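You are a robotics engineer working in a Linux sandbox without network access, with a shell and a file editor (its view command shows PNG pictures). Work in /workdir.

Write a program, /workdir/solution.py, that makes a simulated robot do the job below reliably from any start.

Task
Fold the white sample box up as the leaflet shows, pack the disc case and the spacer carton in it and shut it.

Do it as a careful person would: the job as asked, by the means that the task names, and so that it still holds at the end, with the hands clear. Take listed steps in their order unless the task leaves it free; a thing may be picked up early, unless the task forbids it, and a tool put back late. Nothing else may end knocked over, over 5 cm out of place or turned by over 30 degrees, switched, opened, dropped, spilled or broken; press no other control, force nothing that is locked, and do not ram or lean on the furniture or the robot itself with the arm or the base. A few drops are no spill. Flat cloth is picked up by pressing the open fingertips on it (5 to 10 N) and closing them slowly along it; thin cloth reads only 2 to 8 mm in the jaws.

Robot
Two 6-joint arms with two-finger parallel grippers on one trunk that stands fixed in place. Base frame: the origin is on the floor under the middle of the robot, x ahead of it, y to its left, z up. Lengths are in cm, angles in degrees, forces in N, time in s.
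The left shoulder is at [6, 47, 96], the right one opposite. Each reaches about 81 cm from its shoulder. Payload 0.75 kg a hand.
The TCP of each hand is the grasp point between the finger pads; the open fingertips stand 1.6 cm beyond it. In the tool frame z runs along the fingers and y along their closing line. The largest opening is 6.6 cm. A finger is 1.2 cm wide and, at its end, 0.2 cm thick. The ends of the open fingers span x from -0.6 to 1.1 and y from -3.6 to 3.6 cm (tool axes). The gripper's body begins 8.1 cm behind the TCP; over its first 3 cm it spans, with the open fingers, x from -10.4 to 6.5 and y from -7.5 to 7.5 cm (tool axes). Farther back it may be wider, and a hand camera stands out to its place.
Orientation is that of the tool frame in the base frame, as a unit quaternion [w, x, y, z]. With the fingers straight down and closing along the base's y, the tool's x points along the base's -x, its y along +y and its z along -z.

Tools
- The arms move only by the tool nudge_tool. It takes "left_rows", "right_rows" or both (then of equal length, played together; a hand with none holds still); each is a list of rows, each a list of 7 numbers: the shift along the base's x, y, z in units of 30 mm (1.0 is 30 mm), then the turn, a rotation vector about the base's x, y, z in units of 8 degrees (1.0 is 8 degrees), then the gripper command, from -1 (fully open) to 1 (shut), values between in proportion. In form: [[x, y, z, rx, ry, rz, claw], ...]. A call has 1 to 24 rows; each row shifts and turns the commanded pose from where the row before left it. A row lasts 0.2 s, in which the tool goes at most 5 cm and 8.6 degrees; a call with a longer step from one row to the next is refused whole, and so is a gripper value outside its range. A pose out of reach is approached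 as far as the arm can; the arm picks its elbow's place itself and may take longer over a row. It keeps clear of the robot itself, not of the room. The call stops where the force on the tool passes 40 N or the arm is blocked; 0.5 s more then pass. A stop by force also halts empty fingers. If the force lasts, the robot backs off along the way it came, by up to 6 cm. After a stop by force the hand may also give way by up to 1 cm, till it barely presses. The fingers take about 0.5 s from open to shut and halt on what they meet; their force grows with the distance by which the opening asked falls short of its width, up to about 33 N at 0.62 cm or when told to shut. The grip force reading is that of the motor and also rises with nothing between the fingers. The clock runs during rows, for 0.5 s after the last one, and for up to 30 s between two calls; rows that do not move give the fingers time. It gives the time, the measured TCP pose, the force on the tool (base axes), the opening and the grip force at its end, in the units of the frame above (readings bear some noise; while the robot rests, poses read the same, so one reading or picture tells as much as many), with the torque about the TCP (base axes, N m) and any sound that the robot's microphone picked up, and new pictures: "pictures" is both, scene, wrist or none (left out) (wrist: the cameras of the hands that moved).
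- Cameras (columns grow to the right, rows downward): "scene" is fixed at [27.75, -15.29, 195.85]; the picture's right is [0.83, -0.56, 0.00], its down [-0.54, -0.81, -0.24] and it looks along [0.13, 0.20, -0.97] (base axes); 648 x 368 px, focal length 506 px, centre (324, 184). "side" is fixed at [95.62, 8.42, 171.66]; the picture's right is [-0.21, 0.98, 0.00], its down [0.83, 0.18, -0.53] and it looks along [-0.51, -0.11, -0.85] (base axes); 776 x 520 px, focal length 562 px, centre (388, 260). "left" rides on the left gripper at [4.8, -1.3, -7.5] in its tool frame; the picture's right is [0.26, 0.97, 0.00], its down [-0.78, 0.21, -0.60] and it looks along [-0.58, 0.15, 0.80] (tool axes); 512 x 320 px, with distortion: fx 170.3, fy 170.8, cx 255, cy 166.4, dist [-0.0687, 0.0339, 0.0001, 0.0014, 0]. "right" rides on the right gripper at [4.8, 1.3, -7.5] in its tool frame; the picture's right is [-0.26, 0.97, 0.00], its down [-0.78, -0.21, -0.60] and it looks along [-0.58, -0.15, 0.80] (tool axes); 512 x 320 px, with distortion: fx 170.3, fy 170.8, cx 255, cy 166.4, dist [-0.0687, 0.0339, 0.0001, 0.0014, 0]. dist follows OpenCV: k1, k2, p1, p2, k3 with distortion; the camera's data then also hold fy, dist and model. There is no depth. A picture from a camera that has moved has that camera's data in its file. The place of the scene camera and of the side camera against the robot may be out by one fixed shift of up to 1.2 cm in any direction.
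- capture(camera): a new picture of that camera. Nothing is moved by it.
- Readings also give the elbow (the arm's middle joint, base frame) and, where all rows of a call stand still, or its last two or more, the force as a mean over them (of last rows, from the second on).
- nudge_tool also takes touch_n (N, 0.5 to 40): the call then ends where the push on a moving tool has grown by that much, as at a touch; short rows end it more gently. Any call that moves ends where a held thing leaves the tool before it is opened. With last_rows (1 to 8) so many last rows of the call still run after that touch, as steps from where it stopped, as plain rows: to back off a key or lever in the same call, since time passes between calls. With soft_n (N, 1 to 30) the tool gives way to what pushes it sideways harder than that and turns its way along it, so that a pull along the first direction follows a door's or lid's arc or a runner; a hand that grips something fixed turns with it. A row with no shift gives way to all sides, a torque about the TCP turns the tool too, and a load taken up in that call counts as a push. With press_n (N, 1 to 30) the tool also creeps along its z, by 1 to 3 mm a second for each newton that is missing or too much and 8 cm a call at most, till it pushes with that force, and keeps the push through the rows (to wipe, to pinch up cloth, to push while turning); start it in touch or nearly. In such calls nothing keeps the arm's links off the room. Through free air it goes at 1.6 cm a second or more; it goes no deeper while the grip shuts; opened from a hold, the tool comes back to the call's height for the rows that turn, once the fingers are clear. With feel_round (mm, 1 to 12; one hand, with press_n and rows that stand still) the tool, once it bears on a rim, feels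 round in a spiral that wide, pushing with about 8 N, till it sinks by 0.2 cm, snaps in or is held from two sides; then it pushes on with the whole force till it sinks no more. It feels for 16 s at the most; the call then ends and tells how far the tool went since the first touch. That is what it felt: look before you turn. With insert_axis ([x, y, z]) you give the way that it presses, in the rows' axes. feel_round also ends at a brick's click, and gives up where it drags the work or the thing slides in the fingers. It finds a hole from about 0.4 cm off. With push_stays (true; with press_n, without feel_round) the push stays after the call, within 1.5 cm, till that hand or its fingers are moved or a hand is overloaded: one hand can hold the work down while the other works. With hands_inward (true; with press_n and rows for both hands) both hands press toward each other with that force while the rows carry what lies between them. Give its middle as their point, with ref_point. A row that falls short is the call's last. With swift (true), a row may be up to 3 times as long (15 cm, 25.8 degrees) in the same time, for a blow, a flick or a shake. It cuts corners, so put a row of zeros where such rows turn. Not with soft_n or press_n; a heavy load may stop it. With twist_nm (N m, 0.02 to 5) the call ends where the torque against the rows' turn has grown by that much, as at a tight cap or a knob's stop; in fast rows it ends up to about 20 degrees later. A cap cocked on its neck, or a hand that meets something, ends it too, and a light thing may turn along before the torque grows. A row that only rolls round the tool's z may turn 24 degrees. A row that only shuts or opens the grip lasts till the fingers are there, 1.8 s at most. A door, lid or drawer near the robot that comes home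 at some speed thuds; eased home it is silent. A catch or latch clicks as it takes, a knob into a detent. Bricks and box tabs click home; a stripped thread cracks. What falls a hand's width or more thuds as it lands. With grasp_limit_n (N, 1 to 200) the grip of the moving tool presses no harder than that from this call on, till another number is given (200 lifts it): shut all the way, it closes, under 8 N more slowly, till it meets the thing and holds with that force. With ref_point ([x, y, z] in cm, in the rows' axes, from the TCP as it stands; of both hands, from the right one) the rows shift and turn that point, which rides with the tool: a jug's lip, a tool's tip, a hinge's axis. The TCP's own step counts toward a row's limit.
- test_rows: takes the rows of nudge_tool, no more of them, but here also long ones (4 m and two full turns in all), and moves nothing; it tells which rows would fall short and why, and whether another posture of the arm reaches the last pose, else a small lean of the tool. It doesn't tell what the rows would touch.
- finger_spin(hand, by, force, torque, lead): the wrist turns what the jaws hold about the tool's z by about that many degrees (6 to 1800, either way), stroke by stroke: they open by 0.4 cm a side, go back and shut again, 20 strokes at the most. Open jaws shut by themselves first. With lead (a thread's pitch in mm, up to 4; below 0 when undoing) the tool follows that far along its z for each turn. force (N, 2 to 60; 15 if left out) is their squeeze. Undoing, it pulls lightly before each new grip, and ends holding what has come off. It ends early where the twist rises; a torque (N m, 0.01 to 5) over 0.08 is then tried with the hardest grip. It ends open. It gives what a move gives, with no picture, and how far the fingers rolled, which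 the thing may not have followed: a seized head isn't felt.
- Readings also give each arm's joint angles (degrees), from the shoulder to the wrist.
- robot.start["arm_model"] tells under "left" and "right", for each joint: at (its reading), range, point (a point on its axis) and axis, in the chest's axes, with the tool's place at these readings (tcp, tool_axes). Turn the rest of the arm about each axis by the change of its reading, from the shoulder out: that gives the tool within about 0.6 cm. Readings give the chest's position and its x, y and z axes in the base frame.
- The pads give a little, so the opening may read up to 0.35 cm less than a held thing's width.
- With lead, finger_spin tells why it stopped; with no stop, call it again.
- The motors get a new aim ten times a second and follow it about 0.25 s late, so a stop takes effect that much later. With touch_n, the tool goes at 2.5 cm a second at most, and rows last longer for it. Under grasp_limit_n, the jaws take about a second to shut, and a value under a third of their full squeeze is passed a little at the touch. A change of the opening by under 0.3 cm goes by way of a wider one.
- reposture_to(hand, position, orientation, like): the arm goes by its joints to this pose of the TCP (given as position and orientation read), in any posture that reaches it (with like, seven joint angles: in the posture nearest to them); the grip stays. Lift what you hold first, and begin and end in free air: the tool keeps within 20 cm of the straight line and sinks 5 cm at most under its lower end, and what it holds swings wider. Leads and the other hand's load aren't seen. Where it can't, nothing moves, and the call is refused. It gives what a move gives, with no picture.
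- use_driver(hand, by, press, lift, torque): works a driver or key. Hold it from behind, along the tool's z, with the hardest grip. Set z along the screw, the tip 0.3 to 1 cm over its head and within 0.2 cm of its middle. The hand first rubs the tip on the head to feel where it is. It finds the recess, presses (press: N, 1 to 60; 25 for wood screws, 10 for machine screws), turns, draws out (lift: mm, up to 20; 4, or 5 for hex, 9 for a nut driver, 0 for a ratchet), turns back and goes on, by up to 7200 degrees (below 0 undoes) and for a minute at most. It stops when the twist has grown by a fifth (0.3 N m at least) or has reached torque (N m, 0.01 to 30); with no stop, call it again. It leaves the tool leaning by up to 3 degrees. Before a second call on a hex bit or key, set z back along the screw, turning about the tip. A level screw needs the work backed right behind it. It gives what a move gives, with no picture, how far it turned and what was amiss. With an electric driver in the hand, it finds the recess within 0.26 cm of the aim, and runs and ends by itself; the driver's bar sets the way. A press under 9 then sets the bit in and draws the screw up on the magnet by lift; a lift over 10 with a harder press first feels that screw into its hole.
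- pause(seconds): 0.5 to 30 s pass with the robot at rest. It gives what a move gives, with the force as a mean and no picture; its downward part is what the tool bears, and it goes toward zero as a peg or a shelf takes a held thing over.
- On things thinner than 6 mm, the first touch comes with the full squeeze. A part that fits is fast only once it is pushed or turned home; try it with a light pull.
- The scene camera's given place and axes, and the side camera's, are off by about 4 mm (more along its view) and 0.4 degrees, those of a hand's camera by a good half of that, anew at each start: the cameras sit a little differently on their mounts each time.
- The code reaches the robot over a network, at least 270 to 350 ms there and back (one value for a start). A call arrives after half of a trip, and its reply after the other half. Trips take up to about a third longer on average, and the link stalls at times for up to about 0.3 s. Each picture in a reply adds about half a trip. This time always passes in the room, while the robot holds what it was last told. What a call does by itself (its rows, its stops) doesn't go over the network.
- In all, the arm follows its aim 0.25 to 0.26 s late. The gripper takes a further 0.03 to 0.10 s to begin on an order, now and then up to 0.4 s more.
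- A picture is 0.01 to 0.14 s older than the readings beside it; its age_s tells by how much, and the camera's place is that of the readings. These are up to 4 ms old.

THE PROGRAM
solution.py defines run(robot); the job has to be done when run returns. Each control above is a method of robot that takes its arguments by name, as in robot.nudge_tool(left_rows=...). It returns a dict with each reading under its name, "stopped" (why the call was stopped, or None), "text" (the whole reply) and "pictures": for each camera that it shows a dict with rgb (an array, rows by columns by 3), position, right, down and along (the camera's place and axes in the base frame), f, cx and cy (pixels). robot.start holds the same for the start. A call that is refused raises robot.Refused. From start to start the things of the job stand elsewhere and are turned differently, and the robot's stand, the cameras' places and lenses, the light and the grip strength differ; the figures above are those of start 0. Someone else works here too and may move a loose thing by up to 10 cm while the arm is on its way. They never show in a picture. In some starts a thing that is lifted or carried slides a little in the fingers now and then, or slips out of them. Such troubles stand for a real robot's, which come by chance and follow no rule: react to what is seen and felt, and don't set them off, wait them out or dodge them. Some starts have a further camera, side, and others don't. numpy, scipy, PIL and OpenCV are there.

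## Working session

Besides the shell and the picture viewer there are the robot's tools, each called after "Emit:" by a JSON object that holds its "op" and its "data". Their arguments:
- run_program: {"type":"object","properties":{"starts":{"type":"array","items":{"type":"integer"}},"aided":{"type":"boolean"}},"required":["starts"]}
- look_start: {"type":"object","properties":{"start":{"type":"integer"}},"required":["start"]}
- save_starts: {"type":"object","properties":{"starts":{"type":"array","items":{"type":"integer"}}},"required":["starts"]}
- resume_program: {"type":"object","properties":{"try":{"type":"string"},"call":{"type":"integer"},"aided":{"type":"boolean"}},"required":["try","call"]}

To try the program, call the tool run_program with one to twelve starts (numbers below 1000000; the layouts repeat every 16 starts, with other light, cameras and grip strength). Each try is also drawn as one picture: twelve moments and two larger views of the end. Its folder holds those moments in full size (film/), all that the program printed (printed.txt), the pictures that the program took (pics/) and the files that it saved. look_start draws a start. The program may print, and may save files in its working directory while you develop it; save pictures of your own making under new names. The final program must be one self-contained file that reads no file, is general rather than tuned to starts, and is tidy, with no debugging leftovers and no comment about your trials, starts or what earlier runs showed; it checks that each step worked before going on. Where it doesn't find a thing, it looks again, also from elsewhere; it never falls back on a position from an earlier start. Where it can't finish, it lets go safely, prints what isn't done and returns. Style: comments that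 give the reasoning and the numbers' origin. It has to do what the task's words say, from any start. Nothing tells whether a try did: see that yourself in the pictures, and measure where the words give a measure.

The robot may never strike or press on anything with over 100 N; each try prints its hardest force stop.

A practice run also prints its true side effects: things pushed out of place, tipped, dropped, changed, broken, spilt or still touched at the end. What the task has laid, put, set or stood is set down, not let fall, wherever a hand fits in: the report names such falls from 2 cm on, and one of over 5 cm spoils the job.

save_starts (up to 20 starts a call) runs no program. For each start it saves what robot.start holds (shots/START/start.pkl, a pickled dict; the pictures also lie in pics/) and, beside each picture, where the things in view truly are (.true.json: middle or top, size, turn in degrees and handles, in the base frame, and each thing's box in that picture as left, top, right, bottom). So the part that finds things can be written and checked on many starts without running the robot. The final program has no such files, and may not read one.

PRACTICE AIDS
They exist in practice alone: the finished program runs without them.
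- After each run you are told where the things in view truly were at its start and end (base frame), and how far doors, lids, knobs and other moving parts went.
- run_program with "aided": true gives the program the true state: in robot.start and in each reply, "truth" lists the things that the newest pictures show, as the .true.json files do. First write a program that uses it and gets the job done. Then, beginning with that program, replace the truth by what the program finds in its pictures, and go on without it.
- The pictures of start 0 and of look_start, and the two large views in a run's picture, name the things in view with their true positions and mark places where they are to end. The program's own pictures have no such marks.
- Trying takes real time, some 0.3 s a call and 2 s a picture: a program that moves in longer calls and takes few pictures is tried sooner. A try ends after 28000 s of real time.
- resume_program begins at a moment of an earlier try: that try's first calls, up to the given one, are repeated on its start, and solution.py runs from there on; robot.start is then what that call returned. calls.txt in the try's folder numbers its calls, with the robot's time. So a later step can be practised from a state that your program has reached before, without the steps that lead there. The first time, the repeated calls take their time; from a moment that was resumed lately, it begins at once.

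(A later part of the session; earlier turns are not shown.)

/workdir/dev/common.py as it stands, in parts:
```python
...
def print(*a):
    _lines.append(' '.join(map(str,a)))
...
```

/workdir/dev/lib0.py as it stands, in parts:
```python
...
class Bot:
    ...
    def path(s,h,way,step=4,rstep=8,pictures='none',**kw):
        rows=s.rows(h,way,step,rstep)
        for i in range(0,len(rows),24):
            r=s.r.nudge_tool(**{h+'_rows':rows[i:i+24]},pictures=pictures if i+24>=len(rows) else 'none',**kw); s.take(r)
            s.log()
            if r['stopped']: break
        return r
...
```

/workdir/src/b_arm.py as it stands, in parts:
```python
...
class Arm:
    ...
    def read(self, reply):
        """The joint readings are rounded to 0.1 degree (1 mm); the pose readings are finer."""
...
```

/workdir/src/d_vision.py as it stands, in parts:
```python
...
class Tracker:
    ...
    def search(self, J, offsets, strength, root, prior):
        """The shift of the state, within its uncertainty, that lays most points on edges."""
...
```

```bash
cd /workdir; cat src/d_vision.py
```

```text
# ---------------------------------------------------------------- seeing

class View:
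    """One picture with its camera's data; R and p are the camera's axes and place."""

    def __init__(self, name, picture):
        self.name = name
        self.rgb = np.asarray(picture["rgb"], np.float32)
        self.given = np.array([picture[k] for k in ("right", "down", "along")], float).T, vec(*picture["position"])
        self.R, self.p = self.given
        self.focal = vec(picture["f"], picture.get("fy", picture["f"]))
        self.centre = vec(picture["cx"], picture["cy"])
        self.dist = picture.get("dist", np.zeros(5))
        # Blue sets white board off best against brown wood. The robot is nearly black.
        blue = cv2.GaussianBlur(self.rgb[..., 2], (0, 0), 0.7)
        self.white = np.percentile(blue, 95)
        self.blue = blue
        smooth = cv2.GaussianBlur(self.rgb, (0, 0), 1)
        dark = smooth.max(2) + 1.5 * (smooth[..., 0] - smooth[..., 2]).clip(0) < 0.36 * self.white
        self.dark = cv2.dilate(dark.astype(np.uint8), np.ones((5, 5)))
        if name not in HANDS:       # the platform's top may shine
            corners = self.pixels(np.mgrid[0:20:2j, -55:55:2j, 85:91:2j].reshape(3, -1).T)
            cv2.fillConvexPoly(self.dark, cv2.convexHull(corners.astype(np.int32)), 1)

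    def pixels(self, points):
        local = (points - self.p) @ self.R
        x, y = (np.clip(local[..., i] / np.maximum(local[..., 2], 0.1), -3, 3) for i in (0, 1))
        k1, k2, p1, p2, k3 = self.dist
        r2 = x * x + y * y
        s = 1 + r2 * (k1 + r2 * (k2 + r2 * k3))
        bent = x * s + 2 * p1 * x * y + p2 * (r2 + 2 * x * x), y * s + p1 * (r2 + 2 * y * y) + 2 * p2 * x * y
        return np.stack(bent, -1) * self.focal + self.centre

    def shows(self, uv, margin=3):
        return (uv > margin).all(-1) & (uv < vec(*self.rgb.shape[1::-1]) - 1 - margin).all(-1)

    def sample(self, image, uv, order=1):
        return map_coordinates(image, [uv[..., 1], uv[..., 0]], order=order, mode="nearest")


def make_finger_outline():
    """Points on the open fingers' outline near their tips, as the hand's camera sees it: place
    (from the point between the tips), direction of the edge, and a point inside that finger."""
    rows = []
    for s in (1, -1):
        for start, way in (((0.48, 3.54, 0), (0.44, 0.78, -2)), ((0.48, 3.3, 0), (-0.8, 0, 0)),
                           ((-0.48, 3.3, 0), (-0.87, 0.22, -2.5))):
            start, way = vec(*start) * [1, s, 1], vec(*way) * [1, s, 1]
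            rows += [(start + k * way, unit(way), vec(0, 3.7 * s, -1)) for k in np.linspace(0.2, 1, 7)]
    return np.array(rows).transpose(1, 0, 2)


FINGER_OUTLINE = make_finger_outline()


class Tracker:
    """A Kalman filter over the box, its hinges, the arms' joint errors and the cameras' mounts.

    It is fed with the distances between the edges of the modelled box and those in a picture.
    """

    STEP = 0.5      # px between the samples across an edge

    def __init__(self, arms):
        self.arms = arms
        degree = np.radians(1)
        self.play = vec(0.15, 0.15, 0.2, 0.5, 0.5, 0.6) * degree
        spreads = {"box": vec(1, 1, 0.3, 3 * degree), "hinges": np.full(len(HINGES), 0.2 * degree)}
        for hand in HANDS:
            spreads[hand + " zero"] = vec(1.5, 1, 1.5, 3.5, 3, 3) * degree
            spreads[hand + " play"] = self.play
            spreads[hand] = np.r_[[0.25] * 3, [0.2 * degree] * 3]
        for camera in ("scene", "side"):
            spreads[camera] = np.r_[[0.7] * 3, [0.3 * degree] * 3]
        ends = np.cumsum([len(s) for s in spreads.values()])
        self.at = {name: slice(end - len(s), end) for (name, s), end in zip(spreads.items(), ends)}
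        self.P = np.diag(np.concatenate(list(spreads.values())) ** 2)
        self.x = np.zeros(len(self.P))
        self.x[2] = TABLE
        self.seen_at = {hand: arms[hand].q.copy() for hand in HANDS}
        self.rng = np.random.default_rng(0)

    # -- what is believed

    def box(self):
        """Axes and origin of the box frame."""
        return turn(EZ * self.x[3]), self.x[:3].copy()

    def angles(self):
        return dict(zip(HINGES, np.degrees(self.x[self.at["hinges"]])))

    def index(self, hinge):
        return self.at["hinges"].start + HINGES.index(hinge)

    def placed(self, angles=None):
        """For each panel, the rotation and shift from flat coordinates to the base frame."""
        B, c = self.box()
        return {name: (B @ R, B @ t + c) for name, (R, t) in fold({**self.angles(), **(angles or {})}).items()}

    def expect(self, hinge, angle, spread):
        i = self.index(hinge)
        self.P[i, :] = self.P[:, i] = 0
        self.x[i], self.P[i, i] = np.radians(angle), np.radians(spread) ** 2

    def put(self, B, c):
        self.x[:2], self.x[3] = c[:2], np.arctan2(B[1, 0], B[0, 0])

    def disturb(self, shift, spin):
        """The box may have slid by about this much."""
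        self.P[[0, 1, 3], [0, 1, 3]] += vec(shift, shift, np.radians(spin)) ** 2

    def age(self, hand, least=0.0):
        """The play in the joints is taken up anew as an arm moves or is loaded."""
        q, part = self.arms[hand].q, self.at[hand + " play"]
        keep = np.exp(-np.degrees(np.linalg.norm(q - self.seen_at[hand])) / 60 - least)
        self.seen_at[hand] = q.copy()
        self.x[part] *= keep
        self.P[part, :] *= keep
        self.P[:, part] *= keep
        self.P[part, part] += np.diag(self.play ** 2 * (1 - keep ** 2))
        self.publish()

    def publish(self):
        for hand in HANDS:
            self.arms[hand].error = self.x[self.at[hand + " zero"]] + self.x[self.at[hand + " play"]]

    # -- measuring

    def aim(self, view):
        """Puts the view's camera where it is believed to be.

        Returns the twists (turn, shift at the origin) by which each state moves the camera.
        """
        twists = np.zeros((len(self.x), 6))
        R, p = view.given
        if view.name in HANDS:
            arm = self.arms[view.name]
            p0, R0 = arm.links(arm.q)[:2]
            p1, R1, axes, points = arm.links(arm.q + arm.error)
            R, p = R1 @ R0.T @ R, p1 + R1 @ R0.T @ (p - p0)
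            for part in (" zero", " play"):
                twists[self.at[view.name + part]] = np.hstack([axes, cross(points, axes)])
        mount = self.x[self.at[view.name]]
        view.R, view.p = R @ turn(mount[3:]), p + R @ mount[:3]
        twists[self.at[view.name]] = np.block([[np.zeros((3, 3)), R.T], [R.T, cross(view.p, R.T)]])
        return twists

    def outline(self, view, placed):
        """The visible marks: place, pixel, normal in the picture, panel, px per cm across them,
        and their kind (0: white against brown, 1: against another panel, 2: a dark line)."""
        X, R = marks(placed)
        out, up = np.einsum("nij,nj->ni", R, MARK_NORMAL), R[:, :, 2]
        # The cut faces are brown, so the white ends at the rim of the face turned to the camera.
        facing = ((view.p - X) * up).sum(1)
        rim = up * (CARD / 2 * np.sign(facing))[:, None]
        X = X + rim
        uv = view.pixels(X)
        tangent = view.pixels(X + 0.05 * cross(up, out)) - uv
        normal = tangent[:, ::-1] * [1, -1] / (np.linalg.norm(tangent, axis=1)[:, None] + 1e-9)
        scale = ((view.pixels(X + 0.05 * out) - uv) * normal).sum(1) / 0.05
        normal, scale = normal * np.sign(scale)[:, None], np.abs(scale)
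        line, distance = MARK_SORT == LINE, np.linalg.norm(X - view.p, axis=1)
        bent = np.r_[0, np.abs(self.x[self.at["hinges"]])][MARK_HINGE]
        shown = np.choose(MARK_SORT, (True, bent > 0.4, (bent < 0.1) & (facing > 0) & (scale > 3.5)))
        keep = np.flatnonzero(shown & view.shows(uv) & ((X - view.p) @ view.R[:, 2] > 2) & (scale > 0.7)
                              & (np.abs(facing) > 0.1 * distance))
        margin = out[keep] * np.minimum(2.5 / scale[keep], 1.5)[:, None]
        within, beside = ((first_hit(placed, view.p, X[keep] + s * margin)[1] - 1) * distance[keep] for s in (-0.6, 1))
        free = (within > -0.3) & (beside > vec(0.6, 1e9, -0.3)[MARK_SORT[keep]])
        cut = ((view.pixels(X - 2 * rim) - uv) * normal).sum(1)[keep]       # px of cut face in sight
        keep, kind = keep[free], np.where(line[keep], 2, np.isfinite(beside) & (cut < 0.9))[free]
        return X[keep], uv[keep], normal[keep], MARK_PANEL[keep], scale[keep], kind

    def gradients(self, view, twists, placed, X, uv, normal, panel):
        """How far each state moves each point across its edge, in px."""
        g = np.stack([((view.pixels(X + 0.01 * e) - uv) * normal).sum(1) / 0.01 for e in np.eye(3)], 1)
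        lever = np.hstack([cross(X, g), g])
        J = -lever @ twists.T
        J[:, :3] += g
        J[:, 3] += lever @ np.r_[EZ, cross(self.x[:3], EZ)]
        for name in HINGES:
            _, hinge, out, _ = PANELS[name]
            R, t = placed[name]
            axis = R @ cross(out, EZ)
            moved = np.isin(panel, [i for i, other in enumerate(NAMES) if name in chain(other)])
            J[:, self.index(name)] = moved * (lever @ np.r_[axis, cross(R @ hinge + t, axis)])
        return J

    def profiles(self, view, uv, normal, scale, kind, radius):
        """How clearly (1: well) each mark shows at each offset across it, out to radius px."""
        offsets = np.arange(-radius - 6, radius + 6.1, self.STEP)
        grid = uv[:, None] + normal[:, None] * offsets[:, None]
        along = normal[:, None, ::-1] * [1, -1]
        shade = sum(view.sample(view.blue, grid + k * along) for k in (-1.5, 0, 1.5)) / 3
        level = cv2.dilate(shade, np.ones((1, 13))) + 0.1 * view.white
        slope = -np.gradient(shade, self.STEP, axis=1) / level
        # Against wood the board is brighter by half or more; against board only shading differs.
        strength = np.where(kind[:, None] == 0, np.maximum(slope, 0) / 0.09, np.abs(slope) / 0.04)
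        for i in np.flatnonzero(kind == 2):     # a crease is 0.5 cm wide and about a tenth darker
            width = np.clip(0.17 * scale[i], 1, 3) / self.STEP
            strength[i] = np.maximum(gaussian_filter1d(shade[i], width, order=2), 0) * width ** 2 / level[i] / 0.02
        dark = (view.sample(view.dark, grid, 0) > 0) & (kind[:, None] < 2)
        strength[dark | ~view.shows(grid, 1)] = 0
        return offsets[12:-12], strength[:, 12:-12]

    def search(self, J, offsets, strength, root, prior):
        """The shift of the state, within its uncertainty, that lays most points on edges."""
        U, size, Vt = np.linalg.svd(J @ root, full_matrices=False)
        n = max(1, min(8, int((size > 0.5 * len(J) ** 0.5).sum())))
        moves, best = U[:, :n] * size[:n], np.zeros(n)
        rows = np.arange(len(J))
        for scale in (1.3, 0.6, 0.3, 0.15):
            blur = max(1.0, 0.22 * scale * size[0] / len(J) ** 0.5) / self.STEP
            field = cv2.dilate(np.minimum(strength, 1), np.ones((1, int(blur) | 1)))
            field = cv2.GaussianBlur(field, (2 * int(2 * blur) + 1, 1), blur)
            tries = best + scale * self.rng.standard_normal((1200, n))
            tries[0] = best
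            at = np.rint((tries @ moves.T - offsets[0]) / self.STEP).astype(int).clip(0, len(offsets) - 1)
            score = field[rows, at].sum(1) - 0.3 * ((tries + Vt[:n] @ prior) ** 2).sum(1)
            best = tries[score.argmax()]
        return Vt[:n].T @ best

    def find_fingers(self, view):
        """Tells where a hand's camera sits, from the outline of the open fingers in its picture."""
        arm, part = self.arms[view.name], self.at[view.name]
        if np.trace(self.P[part, part][:3, :3]) < 0.07 ** 2:
            return
        self.aim(view)
        p, R = arm.pose()
        X, along, core = (a @ R.T for a in FINGER_OUTLINE)
        X, shift = X + p, np.zeros(3)
        image = cv2.GaussianBlur(view.rgb.max(2), (0, 0), 0.6)
        for radius in (10, 7, 4, 2.5, 2):
            uv = view.pixels(X - view.R @ shift)
            normal = (view.pixels(X - view.R @ shift + 0.05 * along) - uv)[:, ::-1] * [1, -1]
            normal *= (np.sign(((uv - view.pixels(core + p - view.R @ shift)) * normal).sum(1))
                       / np.linalg.norm(normal, axis=1))[:, None]
            offsets = np.arange(-radius, radius + 0.1, 0.25)
            slope = np.gradient(view.sample(image, uv[:, None] + normal[:, None] * offsets[:, None], 3), axis=1)
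            miss, found = offsets[slope.argmax(1)], slope.max(1) > 0.02 * view.white
            J = np.stack([((view.pixels(X - view.R @ (shift + 0.01 * e)) - uv) * normal).sum(1) / 0.01 for e in np.eye(3)], 1)
            step = np.zeros(3)
            for _ in range(4):
                weight = found / (1 + ((miss - J @ step) / (radius / 5)) ** 2)
                H = J.T @ (J * weight[:, None]) + 4 * np.eye(3)
                step = np.linalg.solve(H, J.T @ (weight * miss))
            shift += step
        if (found & (np.abs(miss - J @ step) < 0.7)).mean() > 0.8:
            rows = np.eye(len(self.x))[part][:3]
            gain = self.P @ rows.T @ np.linalg.inv(rows @ self.P @ rows.T + np.linalg.inv(H) + 0.02 ** 2 * np.eye(3))
            self.x += gain @ shift
            self.P -= gain @ rows @ self.P
            self.publish()

    def update(self, view):
        """Fits the model to a picture. Returns the share of the expected edge points that were
        found, and their number; a fit that finds too few changes nothing."""
        if view.name in HANDS:
            self.age(view.name, 0.15)
        start = self.x.copy()
        values, vectors = np.linalg.eigh(self.P)
        root = vectors * np.sqrt(np.maximum(values, 0))
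        z = np.zeros(len(start))        # the change of the state, in standard deviations
        for radius in (None, None, 6, 4, 3, 2.5):
            twists, placed = self.aim(view), self.placed()
            X, uv, normal, panel, scale, kind = self.outline(view, placed)
            if len(X) < 15:
                found = np.zeros(0, bool)
                break
            J = self.gradients(view, twists, placed, X, uv, normal, panel)
            A = J @ root
            if radius is None:
                spread = np.linalg.norm(A, axis=1).mean()
                if spread > 1.2:
                    offsets, strength = self.profiles(view, uv, normal, scale, kind, int(min(70, 4 * spread + 4)))
                    z = z + self.search(J, offsets, strength, root, z)
            else:
                offsets, strength = self.profiles(view, uv, normal, scale, kind, radius)
                rows = np.arange(len(X))
                peak = (strength * np.exp(-0.5 * (offsets / radius) ** 2)).argmax(1).clip(1, len(offsets) - 2)
                for _ in range(2):
                    peak = (peak - 1 + strength[rows[:, None], peak[:, None] + [-1, 0, 1]].argmax(1)).clip(1, len(offsets) - 2)
                a, b, c = (strength[rows, peak + k] for k in (-1, 0, 1))
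                found = (b > 0.35) & (b >= a) & (b >= c) & (a > 0) & (c > 0)
                miss = offsets[peak] + self.STEP * 0.5 * (a - c) / np.minimum(a - 2 * b + c, -1e-9) * found
                step = np.zeros(len(z))
                for _ in range(5):
                    # Neighbouring points share their errors, so each counts as 1 px uncertain.
                    weight = found * np.minimum(b, 1) * np.where(kind == 0, 1, 0.4) / (1 + ((miss - A @ step) / (radius / 4)) ** 2)
                    H = A.T @ (A * weight[:, None]) + np.eye(len(z))
                    step = np.linalg.solve(H, A.T @ (weight * miss) - z)
                z = z + step
                found &= np.abs(miss - A @ step) < 1.2
            self.x = start + root @ z
            self.publish()
        clear = view.sample(view.dark, uv, 0) == 0
        share = found.sum() / max(1, clear.sum())
        self.last = uv, found, z
        if found.sum() < 20 or share < 0.45:
            self.x = start
            self.publish()
            self.aim(view)
            return 0.0, int(found.sum())
        self.P = root @ np.linalg.solve(H, root.T)
        self.aim(view)
        return share, int(found.sum())

    def support(self, view, hinge, angle):
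        """How well the edges that a hinge carries show where they would be at this angle."""
        _, uv, normal, panel, scale, kind = self.outline(view, self.placed({hinge: angle}))
        part = np.isin(panel, [i for i, name in enumerate(NAMES) if hinge in chain(name)]) & (view.sample(view.dark, uv, 0) == 0)
        if not part.any():
            return 0.0
        offsets, strength = self.profiles(view, uv[part], normal[part], scale[part], kind[part], 3)
        return ((np.minimum(strength, 1) * np.exp(-0.5 * (offsets / 2.5) ** 2)).max(1) - 0.4).sum()

    def best_case(self, view, cases, spread):
        """Fits a picture with each of several sets of angles, and keeps the one that explains most."""
        before, fits = (self.x, self.P), []
        for angles in cases:
            self.x, self.P = (a.copy() for a in before)
            for hinge, angle in angles.items():
                self.expect(hinge, angle, spread)
            share, count = self.update(view)
            fits.append((count * (1 - 0.7 / share) if share else -np.inf, self.x, self.P))
        _, self.x, self.P = max(fits, key=lambda fit: fit[0])
        self.publish()

    def scan(self, view, hinge, guess, spread):
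        """A fit only finds edges near where they are expected. This tries a hinge's other angles."""
        now = self.angles()[hinge]
        angles = np.r_[now, np.arange(max(guess - 5 * spread, -20), min(guess + 5 * spread, 125), 1.5)]
        scores = np.array([self.support(view, hinge, a) for a in angles]) - 0.5 * ((angles - guess) / spread) ** 2
        self.scanned = angles, scores
        if scores.max() > scores[0] + 3 and abs(angles[scores.argmax()] - now) > 3:
            self.expect(hinge, angles[scores.argmax()], 2)
            self.update(view)
```

```bash
cd /workdir; ls runs/062_start136 | grep -E "v8[45]"; ls runs/062_start128 | grep -E "v1(19|2[012])"; python3 -c "
import cv2,numpy as np
a=[cv2.resize(cv2.imread(f),(800,500)) for f in ['runs/062_start128/v1201r.jpg' if __import__('os').path.exists('runs/062_start128/v1201r.jpg') else 'runs/062_start128/v1201l.jpg','runs/062_start128/v1200s.jpg']]
cv2.imwrite('/tmp/a.jpg',np.hstack(a))"; cat dev/head.py | head -40
```

```text
v1193r.jpg
v1194s.jpg
v1200s.jpg
v1201r.jpg
v1207r.jpg
v1214l.jpg
import glob,pickle,json,sys
for f in sorted(glob.glob('/workdir/src/[a-y]_*.py')): exec(compile(open(f).read(),f,'exec'))
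np.set_printoptions(precision=2,suppress=True,linewidth=200)
def start(s): return pickle.load(open(f'/workdir/shots/{s}/start.pkl','rb'))
def truth(s):
    T={}
    for c in start(s)['pictures']:
        for t in json.load(open(f'/workdir/shots/{s}/pics/000_{c}.true.json'))['things']: T[t['name']]=t
    return T
def load_state(path,cls=None):
    src=open('/workdir/dev/devlib.py').read(); a=src.index('def dec('); b=src.index('def dumps'); exec(src[a:b],globals())
    d,n,T=dec(pickle.load(open(path,'rb')),{}); cls=cls or Folder; g=cls.__new__(cls); g.__dict__.update(d); g.T=T; return g
def load_view(png):
    j=json.load(open(png[:-4]+'.json')); j['rgb']=cv2.imread(png)[...,::-1]; return View(png[:-4].split('_')[-1],j)
def drawfit(g,view,name,k=2):
    im=cv2.resize(view.rgb[...,::-1].astype('u1'),None,fx=k,fy=k,interpolation=cv2.INTER_CUBIC); uv,found,_=g.tracker.last
    for u,f in zip(uv,found): cv2.circle(im,(int((u[0]+.5)*k),int((u[1]+.5)*k)),1,(0,200,0) if f else (0,0,255),-1)
    cv2.imwrite(name,im)
```

View /tmp/a.jpg

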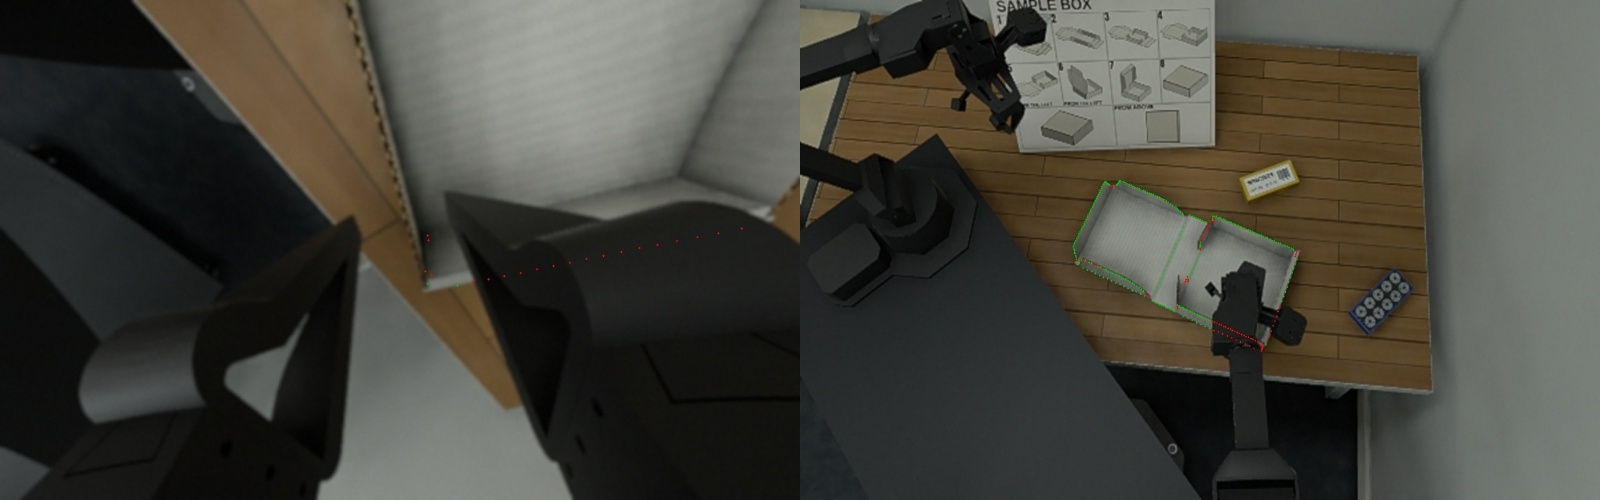

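```bash
cd /workdir; ls runs/062_start136 | grep -E "^v8[2-9]|state_8[2-9]"; ls runs/062_start136/pics | tail -60 | grep png | tr '\n' ' '; cat dev/t21.py; cat src/c_box.py | sed -n 1,129p
```

```text
state_824.pkl
state_83.pkl
v823s.jpg
v824l.jpg
v829r.jpg
v838l.jpg
v839s.jpg
v866r.jpg
v867s.jpg
v871r.jpg
v895r.jpg
v896s.jpg
v898r.jpg
v899s.jpg
887_left.png 888_scene.png 896_scene.png 900_scene.png 901_scene.png 904_right.png 906_right.png 915_right.png 916_scene.png 920_right.png 926_right.png 927_scene.png 931_right.png 934_right.png 944_right.png 945_scene.png 947_right.png 948_scene.png 954_right.png 955_scene.png 960_right.png 966_left.png 967_scene.png 984_scene.png 987_scene.png 988_scene.png 989_scene.png 990_scene.png 991_scene.png 994_right.png exec(open('/workdir/dev/head.py').read())
import time
g=load_state(sys.argv[1],Job); T=g.tracker
v=load_view(sys.argv[2]); T.disturb(.5,1.5)
x,P=T.x.copy(),T.P.copy(); best=-99; B,c=T.box(); T.aim(v); print("yellow",v.sample(tints(v)["yellow"],v.pixels(np.mgrid[-7:7:40j, -7:1:20j, 2:3].reshape(3, -1).T @ B.T + c)).mean())
for back,lid in (0, 0), (LID_LOW, 2), (40, 25), (52, 53), (72, 62), (88, 72), (90, 90):
    T.x,T.P=x.copy(),P.copy(); T.expect('back',back,3); T.expect('lid',lid,5); t=time.time(); s,n=T.update(v); sc=s and round(n*(1-.7/s)); print(back,lid,'%.2f'%s,n,sc,T.x[:3],np.degrees(T.x[3]).round(1),T.angles()['back'].round(),T.angles()['lid'].round(),'%.1fs'%(time.time()-t))
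    if sc>best: best=sc; drawfit(g,v,'/tmp/a.png',3)
im=cv2.imread('/tmp/a.png'); uv=v.pixels(T.x[:3])*3; cv2.imwrite(sys.argv[3],im[max(0,int(uv[1])-220):int(uv[1])+180,max(0,int(uv[0])-260):int(uv[0])+200])

# ---------------------------------------------------------------- the box

CARD = 0.3      # thickness of the board; every hinge lies in its middle
TABLE = 74.0


def make_panels():
    """The blank lying flat: name -> (parent, point on the hinge, outward direction, outline).

    The box frame has its origin on the table under the floor's middle, y toward the lid and x
    toward the right side. The sizes were measured in close pictures of the blank.
    """
    def both(half):
        return half + [(-x, y) for x, y in half[::-1]]

    panels = {
        "floor": (None, (0, 0), (0, 0), both([(9.15, -9.15), (9.15, 9.15)])),
        "front": ("floor", (0, -9.15), (0, -1), both([(9.25, -14.24), (9.25, -9.15)])),
        "top": ("front", (0, -14.24), (0, -1), both([(8.89, -14.93), (8.89, -14.24)])),
        "inner": ("top", (0, -14.93), (0, -1), both([(3.2, -19.87), (3.2, -20.16), (6.85, -20.16), (6.85, -19.87),
                                                     (8.61, -19.87), (8.89, -14.93)])),
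        "back": ("floor", (0, 9.15), (0, 1), both([(9.2, 9.15), (9.2, 14.27)])),
        "lid": ("back", (0, 14.27), (0, 1), both([(8.68, 14.27), (8.68, 31.52)])),
        "tuck": ("lid", (0, 31.52), (0, 1), both([(8.24, 31.52), (7.05, 35.83)])),
    }
    for name, s in (("right", 1), ("left", -1)):
        def mirrored(outline, t=1):
            return [(s * x, t * y) for x, y in outline][::s * t]

        panels[name + " side"] = ("floor", (s * 9.15, 0), (s, 0),
                                  mirrored([(9.15, -8.8), (14.26, -8.8), (14.26, 8.8), (9.15, 8.8)]))
        for end, t, tip in (("front", -1, 14.83), ("back", 1, 14.67)):
            panels[f"{name} {end} ear"] = (name + " side", (s * 11.7, t * 8.8), (0, t), mirrored(
                [(9.5, 8.8), (14.07, 8.8), (14.07, tip - 2), (13.07, tip), (9.5, tip)], t))
        panels[name + " wing"] = ("lid", (s * 8.68, 23), (s, 0), mirrored(
            [(8.68, 14.8), (9.94, 15.22), (11.12, 16.33), (12.07, 17.75), (13.0, 19.59), (13.0, 29.21), (8.68, 30.93)]))
    return {name: (parent, vec(*hinge, CARD / 2), vec(*out, 0), np.array(outline, float))
            for name, (parent, hinge, out, outline) in panels.items()}


PANELS = make_panels()
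NAMES = list(PANELS)
HINGES = NAMES[1:]


def fold(angles):
    """For each panel, the rotation and shift from flat coordinates to the box frame."""
    placed = {"floor": (np.eye(3), np.zeros(3))}
    for name in HINGES:
        parent, hinge, out, _ = PANELS[name]
        R0, t0 = placed[parent]
        R = R0 @ rot(cross(out, EZ), angles.get(name, 0))
        placed[name] = R, R0 @ hinge + t0 - R @ hinge
    return placed


def chain(name):
    """The hinges between a panel and the floor."""
    return [] if name == "floor" else [name] + chain(PANELS[name][0])


def make_marks(spacing=0.45):
    """Points along what a picture shows of the box: cut edges, folds, and dark lines on the inner
    face. Each has its panel, its hinge (0: none), its sort, its place on the flat blank and its
    normal. A hinge shows as a line while it lies flat and as a fold when it is bent."""
    lines = []
    for name, (parent, _, _, outline) in PANELS.items():
        joints = [(n, *PANELS[n][1:3]) for n in HINGES if n == name or PANELS[n][0] == name]
        for a, b in zip(outline, np.roll(outline, -1, 0)):
            hinges = [n for n, at, way in joints if max(abs((e - at[:2]) @ way[:2]) for e in (a, b)) < 0.02]
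            if not hinges:
                lines.append((name, "floor", CUT, a, b))
            else:
                sorts = [FOLD] + [LINE] * (hinges[0] == name and name not in ("top", "inner"))
                lines += [(name, hinges[0], sort, a + 0.05 * (b - a), b + 0.05 * (a - b)) for sort in sorts]
    lines += [("floor", "floor", LINE, vec(s * 3.4, -8.5), vec(s * 6.7, -8.5)) for s in (1, -1)]     # the slots
    rows = []
    for name, hinge, sort, a, b in lines:
        length = np.linalg.norm(b - a)
        n, normal = int(length / spacing / (2 if hinge in HINGES else 1)) * (length > 1.2), (b - a)[::-1] * [1, -1] / length
        rows += [(NAMES.index(name), NAMES.index(hinge), sort, *(a + (b - a) * (k + 0.5) / n + 0.1 * (sort == FOLD) * normal),
                  CARD / 2, *normal, 0) for k in range(n)]
    rows = np.array(rows)
    return *rows[:, :3].astype(int).T, rows[:, 3:6], rows[:, 6:]


CUT, FOLD, LINE = range(3)
MARK_PANEL, MARK_HINGE, MARK_SORT, MARK_POINT, MARK_NORMAL = make_marks()


def marks(placed):
    """Where the marks are when the panels are so placed, and the axes of each mark's panel."""
    R, t = (np.array([placed[name][i] for name in NAMES])[MARK_PANEL] for i in (0, 1))
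    return np.einsum("nij,nj->ni", R, MARK_POINT) + t, R


def standing(angles):
    """Points on the edges that stand clear of the table and all over the lid, in the box frame."""
    placed = fold(angles)
    R, t = placed["lid"]
    points = np.vstack([marks(placed)[0], np.mgrid[-7:8:2, 16:31:2, 0:1].reshape(3, -1).T @ R.T + t])
    return points[points[:, 2] > 1]


def inside(outline, xy):
    """Which of the points lie in the polygon."""
    a, b = outline, np.roll(outline, -1, 0)
    x, y = xy[:, :1], xy[:, 1:2]
    spans = (a[:, 1] > y) != (b[:, 1] > y)
    at = a[:, 0] + (y - a[:, 1]) * (b[:, 0] - a[:, 0]) / (b[:, 1] - a[:, 1] + 1e-12)
    return (spans & (x < at)).sum(1) % 2 == 1


def first_hit(placed, eye, points):
    """For rays from eye through points: the nearest panel met (-1: none) and how far along."""
    hit, reach = np.full(len(points), -1), np.full(len(points), np.inf)
    for index, name in enumerate(NAMES):
        R, t = placed[name]
        e, d = (eye - t) @ R, (points - eye) @ R
        outline = PANELS[name][3]
        for face in (0, CARD):
            s = (face - e[2]) / (d[:, 2] + 1e-12)
            xy = e[:2] + s[:, None] * d[:, :2]
            near = np.flatnonzero((s > 0) & (s < reach) & (xy > outline.min(0)).all(1) & (xy < outline.max(0)).all(1))
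            near = near[inside(outline, xy[near])]
            hit[near], reach[near] = index, s[near]
    return hit, reach
```

```bash
cd /workdir; for s in 128 129 130 131 132 133 136 137 138 139 140; do echo -n "$s: "; python3 - <<E
import re
L=open('runs/062_start$s/out.txt').read().split('\n'); last={}; step=''
for l in L:
    if l.startswith('===='): step=l[5:]
    for k in('LBE','RBE','LFE','RFE'):
        m=re.search(' '+k+r'=(-?\d+)',l)
        if m and 'ear' not in step:
            v=int(m[1])
            if k in last and abs(v-last[k])>4 and last[k]>40 and (k[1]=='B' or 'front' not in step): print('[%s %s %d->%d %s]'%(step,k,last[k],v,' '.join(l.split()[:2])),end=' ')
            last[k]=v
print(last)
E
done | cut -c1-600
```

```text
128: [#552 inner LFE 91->96 #600 tilt] [#552 inner LFE 96->91 #613 shut] [#696 front LBE 85->69 #706 drawn] {'RBE': 81, 'RFE': 90, 'LBE': 77, 'LFE': 90}
129: [#512 front LBE 88->79 #522 drawn] [#905 back LBE 79->84 #922 lid] {'LBE': 86, 'LFE': 90, 'RBE': 84, 'RFE': 90}
130: {'LBE': 86, 'LFE': 90, 'RFE': 90, 'RBE': 85}
131: [#495 inner LFE 94->89 #620 shut] [#495 inner LFE 89->94 #624 roll] [#495 inner LFE 94->89 #640 over] [#1446 lid RBE 85->90 #1468 over] [#1446 lid LBE 85->90 #1470 hover] {'LBE': 89, 'LFE': 90, 'RBE': 89, 'RFE': 90}
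132: [#1042 front LBE 86->78 #1053 drawn] {'LBE': 78, 'LFE': 90, 'RBE': 83, 'RFE': 90}
133: [#923 spacer carton LBE 89->83 #937 down] [#961 lid LBE 83->90 #975 over] {'RBE': 90, 'RFE': 90, 'LBE': 89, 'LFE': 90}
136: [#976 lid LBE 90->107 #987 over] [#976 lid RBE 87->109 #987 over] [#976 lid LBE 107->114 #989 hover] [#976 lid RBE 109->114 #989 hover] [#976 lid RBE 114->108 #991 push] [#976 lid RBE 108->102 #992 push] [#976 lid RBE 100->89 #999 pressed] [#1011 lid LBE 114->88 #1031 STOP] [#1040 lid LBE 88->101 #1052 over] [#1040 lid RBE 87->106 #1052 over] [#1040 lid LBE 105->89 #1056 near] [#1040 lid RBE 110->89 #1073 lid] {'LBE': 88, 'LFE': 90, 'RBE': 88, 'RFE': 90}
137: [#491 inner LFE 87->94 #521 tilt] [#491 inner LFE 94->87 #535 shut] {'LBE': 82, 'LFE': 94, 'RBE': 84, 'RFE': 94}
138: [#376 inner LFE 88->95 #485 roll] [#376 inner LFE 97->89 #500 shut] [#376 inner LFE 89->98 #504 roll] [#376 inner LFE 98->89 #516 over] [#1219 lid RBE 85->90 #1239 over] {'RBE': 90, 'LBE': 90, 'LFE': 90, 'RFE': 90}
139: {'RBE': 86, 'RFE': 90, 'LBE': 86, 'LFE': 90}
140: [#403 inner LFE 88->95 #439 roll] [#403 inner LFE 98->88 #456 shut] {'RBE': 79, 'RFE': 88, 'LBE': 84, 'LFE': 88}
```

```bash
cd /workdir; dev/step 062_start128 raise 'LBE|LS|RBE' 8; dev/step 062_start128 front 'LBE|LS|RBE' 5; dev/step 062_start129 front 'LBE|LS|RBE' 4;  dev/step 062_start132 front 'LBE|LS|RBE' 4; cat src/k_job.py; ls runs/062_start128 | grep -E "^v(69|70)"
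```

```text
==== #677 raise
#677 chose ('right', (0, 0, -1)) ('left', (([-2. , 4. , 0.45]), ([0.15, 0.27, 0.95]), ([-0.87, 0.5 , 0. ])))
 #691 pinched 0.0 gap 0.20 g20 F [-1. -1. -1.] miss [-0.11 -0.08 -0.03] RBE=81 LBE=85 LS=92 box 43.0 -1.1 0
 #692 raised 50.0 gap 0.20 g21 F [-3. -3. -4.] miss [-0.13 -0.4 -0.25] RBE=81 LBE=85 LS=92 box 43.0 -1.1 0
#695 measured front guess 20 seen 18.9+-2.2 true 18.4; inner guess 89 seen 82.6+-2.6 true 82.3; fit 0.86 74 box off [ 0.23 -0.37] -0.2
==== #696 front
 #706 drawn 2.0 gap 0.18 g33 F [-2. -1. -0.] miss [-0.16 -0.02 -0.15] RBE=81 LBE=69 LS=90 box 36.9 4.6 1
#710 measured left side guess 89 seen 87.3+-0.6 true 88.2; fit 0.79 54 box off [ 0.27 -0.36] -0.3
#710 chose ('right', (0, -20, 1)) ('left', (([2. , 4. , 0.45]), ([0.27, 0.15, 0.95]), ([-0.5 , 0.87, 0. ]))) ('left', (([ 7. , -8.7 , 5.63]), ([0.47, 0.41, 0.78]), ([-0.88, 0.22, 0.41])))
 #728 beside 0.0 gap 6.58 g0 F [ 0. -1. -1.] miss [-0.01 0.07 0.03] RBE=81 LBE=69 LS=88 box 37.1 4.7 0
==== #512 front
 #522 drawn 1.0 gap 0.19 g33 F [ 1. 1. -1.] miss [-0.12 0.07 0.01] RBE=84 LBE=79 LS=88 box 35.8 2.5 1
#526 measured left side guess 89 seen 89.7+-0.4 true 89.0; fit 0.87 105 box off [-0.43 -0.36] 0.1
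#526 chose ('right', (0, -20, 1)) ('left', (([2. , 4. , 0.45]), ([0.27, 0.15, 0.95]), ([-0.5 , 0.87, 0. ]))) ('left', (([ 7. , -8.7 , 5.63]), ([0.47, 0.41, 0.78]), ([-0.88, 0.22, 0.41])))
==== #1042 front
 #1053 drawn 1.0 gap 0.20 g33 F [ 1. 0. -0.] miss [-0.14 0.08 -0.07] RBE=85 LS=88 LBE=78 box 35.9 1.0 1
#1057 measured left side guess 89 seen 88.0+-0.6 true 88.7; fit 0.97 68 box off [0.66 0.28] -0.2
#1057 chose ('right', (0, -20, 1)) ('left', (([2. , 4. , 0.45]), ([0.27, 0.15, 0.95]), ([-0.5 , 0.87, 0. ]))) ('left', (([ 7. , -8.7 , 5.63]), ([0.47, 0.41, 0.78]), ([-0.88, 0.22, 0.41])))

# ---------------------------------------------------------------- the job

class Job(Packer):
    """Takes the steps in turn, and takes a step again if something stopped it."""

    def tidy(self):
        """Clears the items out of the place where the blank is folded."""
        for _ in range(5 * ("front" in self.todo)):
            items = [item for item in self.loose if item.name not in self.stowed and self.aside(item, item.ground()) < 2]
            if items:
                self.clear(items)

    def next_step(self):
        """The box can be moved only by a flap that stands, so any flap in reach may come first."""
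        if self.handles():
            return self.todo[0]
        # The box creeps a little under the strokes, so a flap with reach to spare is better.
        for flaps, spare in ((SIDES, 2), (SIDES, 0.7), (LID_FLAPS, 1), (SIDES + LID_FLAPS, 0), (SIDES + LID_FLAPS, -0.7)):
            for flap in flaps:
                if self.plan(self.roles[flap], least=spare):
                    return flap
        raise Failed("no hand reaches a flap of the box")

    def glance(self):
        """Someone may have moved an item."""
        view = self.picture("scene")
        for item in self.loose:
            before = item.c
            if self.spot_item(view, item) and np.linalg.norm(item.c - before) > 3:
                self.stowed.discard(item.name)

    def perform(self, step):
        # The front wall locks only between upright sides. The tuck has to meet the front wall
        # from outside, so it stays short of square.
        goals = {**dict.fromkeys(SIDES, (94, 4)), "inner": (90, 4), **dict.fromkeys(LID_FLAPS, (92, 4)), "tuck": (80, 3)}
        if step in goals:
            self.crease(step, *goals[step])
        elif step in EARS:
            self.fold_ear(step)
        elif step in ("raise", "front", "back", "lid"):
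            {"raise": self.raise_front, "front": self.lock_front, "back": self.raise_back, "lid": self.shut}[step]()
        else:
            self.pack(next(item for item in self.items if item.name == step))

    def free_hands(self):
        """Puts back what a hand still carries, and lifts the hands off the work. Returns those."""
        if self.carried and self.arms[self.carried[0]].grips():
            with suppress(Stopped):
                self.place(*self.carried)
        self.carried = None
        low = [hand for hand, arm in self.arms.items() if arm.pose()[0][2] < TABLE + 22]
        for arm in self.arms.values():
            arm.held = np.zeros((0, 3))
        for hand in sorted(low, key=lambda h: self.arms[h].load[2], reverse=True):
            with suppress(Stopped):
                self.withdraw(hand)
        return low

    def recover(self, step):
        """After a stop, nothing is taken for granted that the step may have changed."""
        hinges = {"raise": ("front", "inner"), "front": ("front", "top", "inner"), "back": (), "lid": ()}
        hinges = hinges.get(step, chain(step) if step in EARS else [step] * (step in HINGES))
        guesses = {hinge: (self.tracker.angles()[hinge], 12) for hinge in hinges}
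        for hand in sorted(self.free_hands(), key=lambda h: np.linalg.norm(self.local(h)[0]))[:1]:
            if guesses:
                self.measure(hand, guesses, 1.0)
        if step in ("back", "lid"):
            self.see_lid()
        self.park(*HANDS)
        self.tracker.disturb(0.5, 1.5)
        self.look("scene")
        if self.fit[0] < 0.75:
            self.seek("box", self.spot_box_nearby)
        for item in self.loose:
            self.seek_item(item)

    def work(self):
        stops = 0
        while self.todo:
            step = None
            try:
                if stops:
                    self.recover(stopped_at)
                self.glance()
                self.tidy()
                step = self.next_step()
                self.perform(step)
                self.todo.remove(step)
                stops = 0
            except Failed as stop:
                self.note("STOP " + str(stop), "left", stops)
                stops, stopped_at = stops + 1, step
                if stops > 5:
                    raise
        self.park(*HANDS)


def run(robot):
    job = Job(robot)
    try:
        job.survey()
        job.work()
    except (Failed, robot.Refused) as failure:
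        with suppress(Failed, robot.Refused):
            job.free_hands()
            job.park(*HANDS)
        print("Not done, because %s: %s" % (failure, ", ".join(job.todo)))
v690r.jpg
v695r.jpg
v704r.jpg
v709s.jpg
```

```bash
cd /workdir; sed -n 125,194p src/f_plan.py; sed -n '/def watch/,/def calibrate/p' src/h_find.py
```

```text
    def world(self, p=None, R=None, opening=None, load=None):
        """A waypoint given in the box frame, in the base frame."""
        B, c = self.tracker.box()
        return (None if p is None else c + B @ p, None if R is None else B @ R, opening, None if load is None else B @ load)

    def local(self, hand):
        B, c = self.tracker.box()
        p, R = self.arms[hand].pose()
        return (p - c) @ B, B.T @ R

    def go(self, hand, *way, **options):
        self.move(hand, *(self.world(*point) for point in way), **options)

    def balls(self, hand, q):
        arm = self.arms[hand]
        p, R, _, points = arm.links(q + arm.error)
        return arm_balls(hand_balls(p, R, arm.gap), points[..., 2, :])

    def room(self, hand, route):
        """Along a route of postures, the clearance from solids, other arm, table and box."""
        arm, other = self.arms[hand], HANDS[hand == "left"]
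        p, R = arm.links(route + arm.error)[:2]
        balls = self.balls(hand, route)
        points = np.concatenate([balls, p[:, None] + arm.held @ R.transpose(0, 2, 1)], 1)
        radii = np.r_[RADII, np.zeros(len(arm.held))]
        B, c = self.tracker.box()
        walls = cdist(((points - c) @ B).reshape(-1, 3), self.walls).min(1, initial=99).reshape(points.shape[:2])
        return np.array([self.clearance(points, radii), between(balls, self.balls(other, self.arms[other].q)) - 1.5,
                         (points[..., 2] - radii).min(1) - TABLE - 1.5, (walls - radii).min(1)])

    def travel(self, hand, p, R, opening=None):
        """Goes to a pose by the joints. Routes by way of two more postures are tried, shortest
        first, for one that passes everything by 2.5 cm, or near its ends by as much as they do."""
        arm = self.arms[hand]
        goal, _, reach = arm.ik(p, R)
        if reach < 0:
            raise Stopped("a pose is out of the %s arm's reach" % hand)
        first, goal = arm.goal, goal - arm.error
        self.walls = standing(self.tracker.angles())[::2]
        ends = self.room(hand, np.array([first, goal])) - 0.4
        rng = self.tracker.rng
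        lifts = [(0, 0), (0.06, 0), (0.12, 0), (0.25, 0), (0.45, 0.2), (0.7, 0.4), (0.5, 0.7), (1, 0.8)]
        detours = [np.tile(vec(0, -lift, tuck, 0, 0, 0), (2, 1)) for lift, tuck in lifts]
        detours += [size * (vec(0, -0.6, 0.3, 0, 0, 0) + vec(0.4, 0.3, 0.4, 0.3, 0.3, 0) * rng.standard_normal((2, 6)))
                    for size in np.linspace(0.2, 1.2, 250)]
        least = np.inf
        for detour in detours:
            corners = [first, first + detour[0], goal + detour[1], goal]
            route = np.vstack([np.linspace(a, b, int(np.abs(b - a).max() / 0.09) + 2)[1:]
                               for a, b in zip(corners, corners[1:]) if np.abs(b - a).max() > 0] or [goal])
            beyond = np.maximum(arm.limits[:, 0] - route, route - arm.limits[:, 1]).max()
            wanted = np.minimum(*(ends[:, [i]] + 5 * np.abs(route - q).max(1) for i, q in enumerate((first, goal)))).clip(None, 2.5)
            lack = (wanted - self.room(hand, route)).max(1).clip(0).sum() + 50 * max(0, beyond)
            if lack < least:
                least, best = lack, route
            if not lack:
                break
        if least > 3:
            raise Failed("the %s hand finds no free way" % hand)
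        self.lack = least
        opening = arm.opening if opening is None else opening
        self.play(hand, [arm.lead_to(q, opening, np.zeros(3)) for q in best] + arm.lead_to_rest())

    def park(self, *hands):
        """High beside its own shoulder, a hand is out of the cameras' and the other hand's way."""
        for hand in hands:
            arm = self.arms[hand]
            p = arm.shoulder + vec(21, -8 * np.sign(arm.shoulder[1]), 9)
            if np.linalg.norm(arm.pose()[0] - p) > 3:
                self.travel(hand, p, DOWN, OPEN)
    def watch(self, hand):
        """A look at the box with a hand's camera. If that fits badly, the scene camera tells
        whether the box is still where it was."""
        view = self.look(hand)
        share, (B, c) = self.fit[0], self.tracker.box()
        if share < 0.7:
            scene = self.look("scene")
            if self.fit[0] < 0.75 and not self.spot_box_nearby(scene) and not share:
                raise Stopped("the box is not where it was")
            if np.linalg.norm(self.tracker.box()[1] - c) + 15 * np.linalg.norm(rotvec(B.T @ self.tracker.box()[0])) > 2.5:
                raise Stopped("the box has moved")
        return view

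    def calibrate(self, hand, count=5):
```

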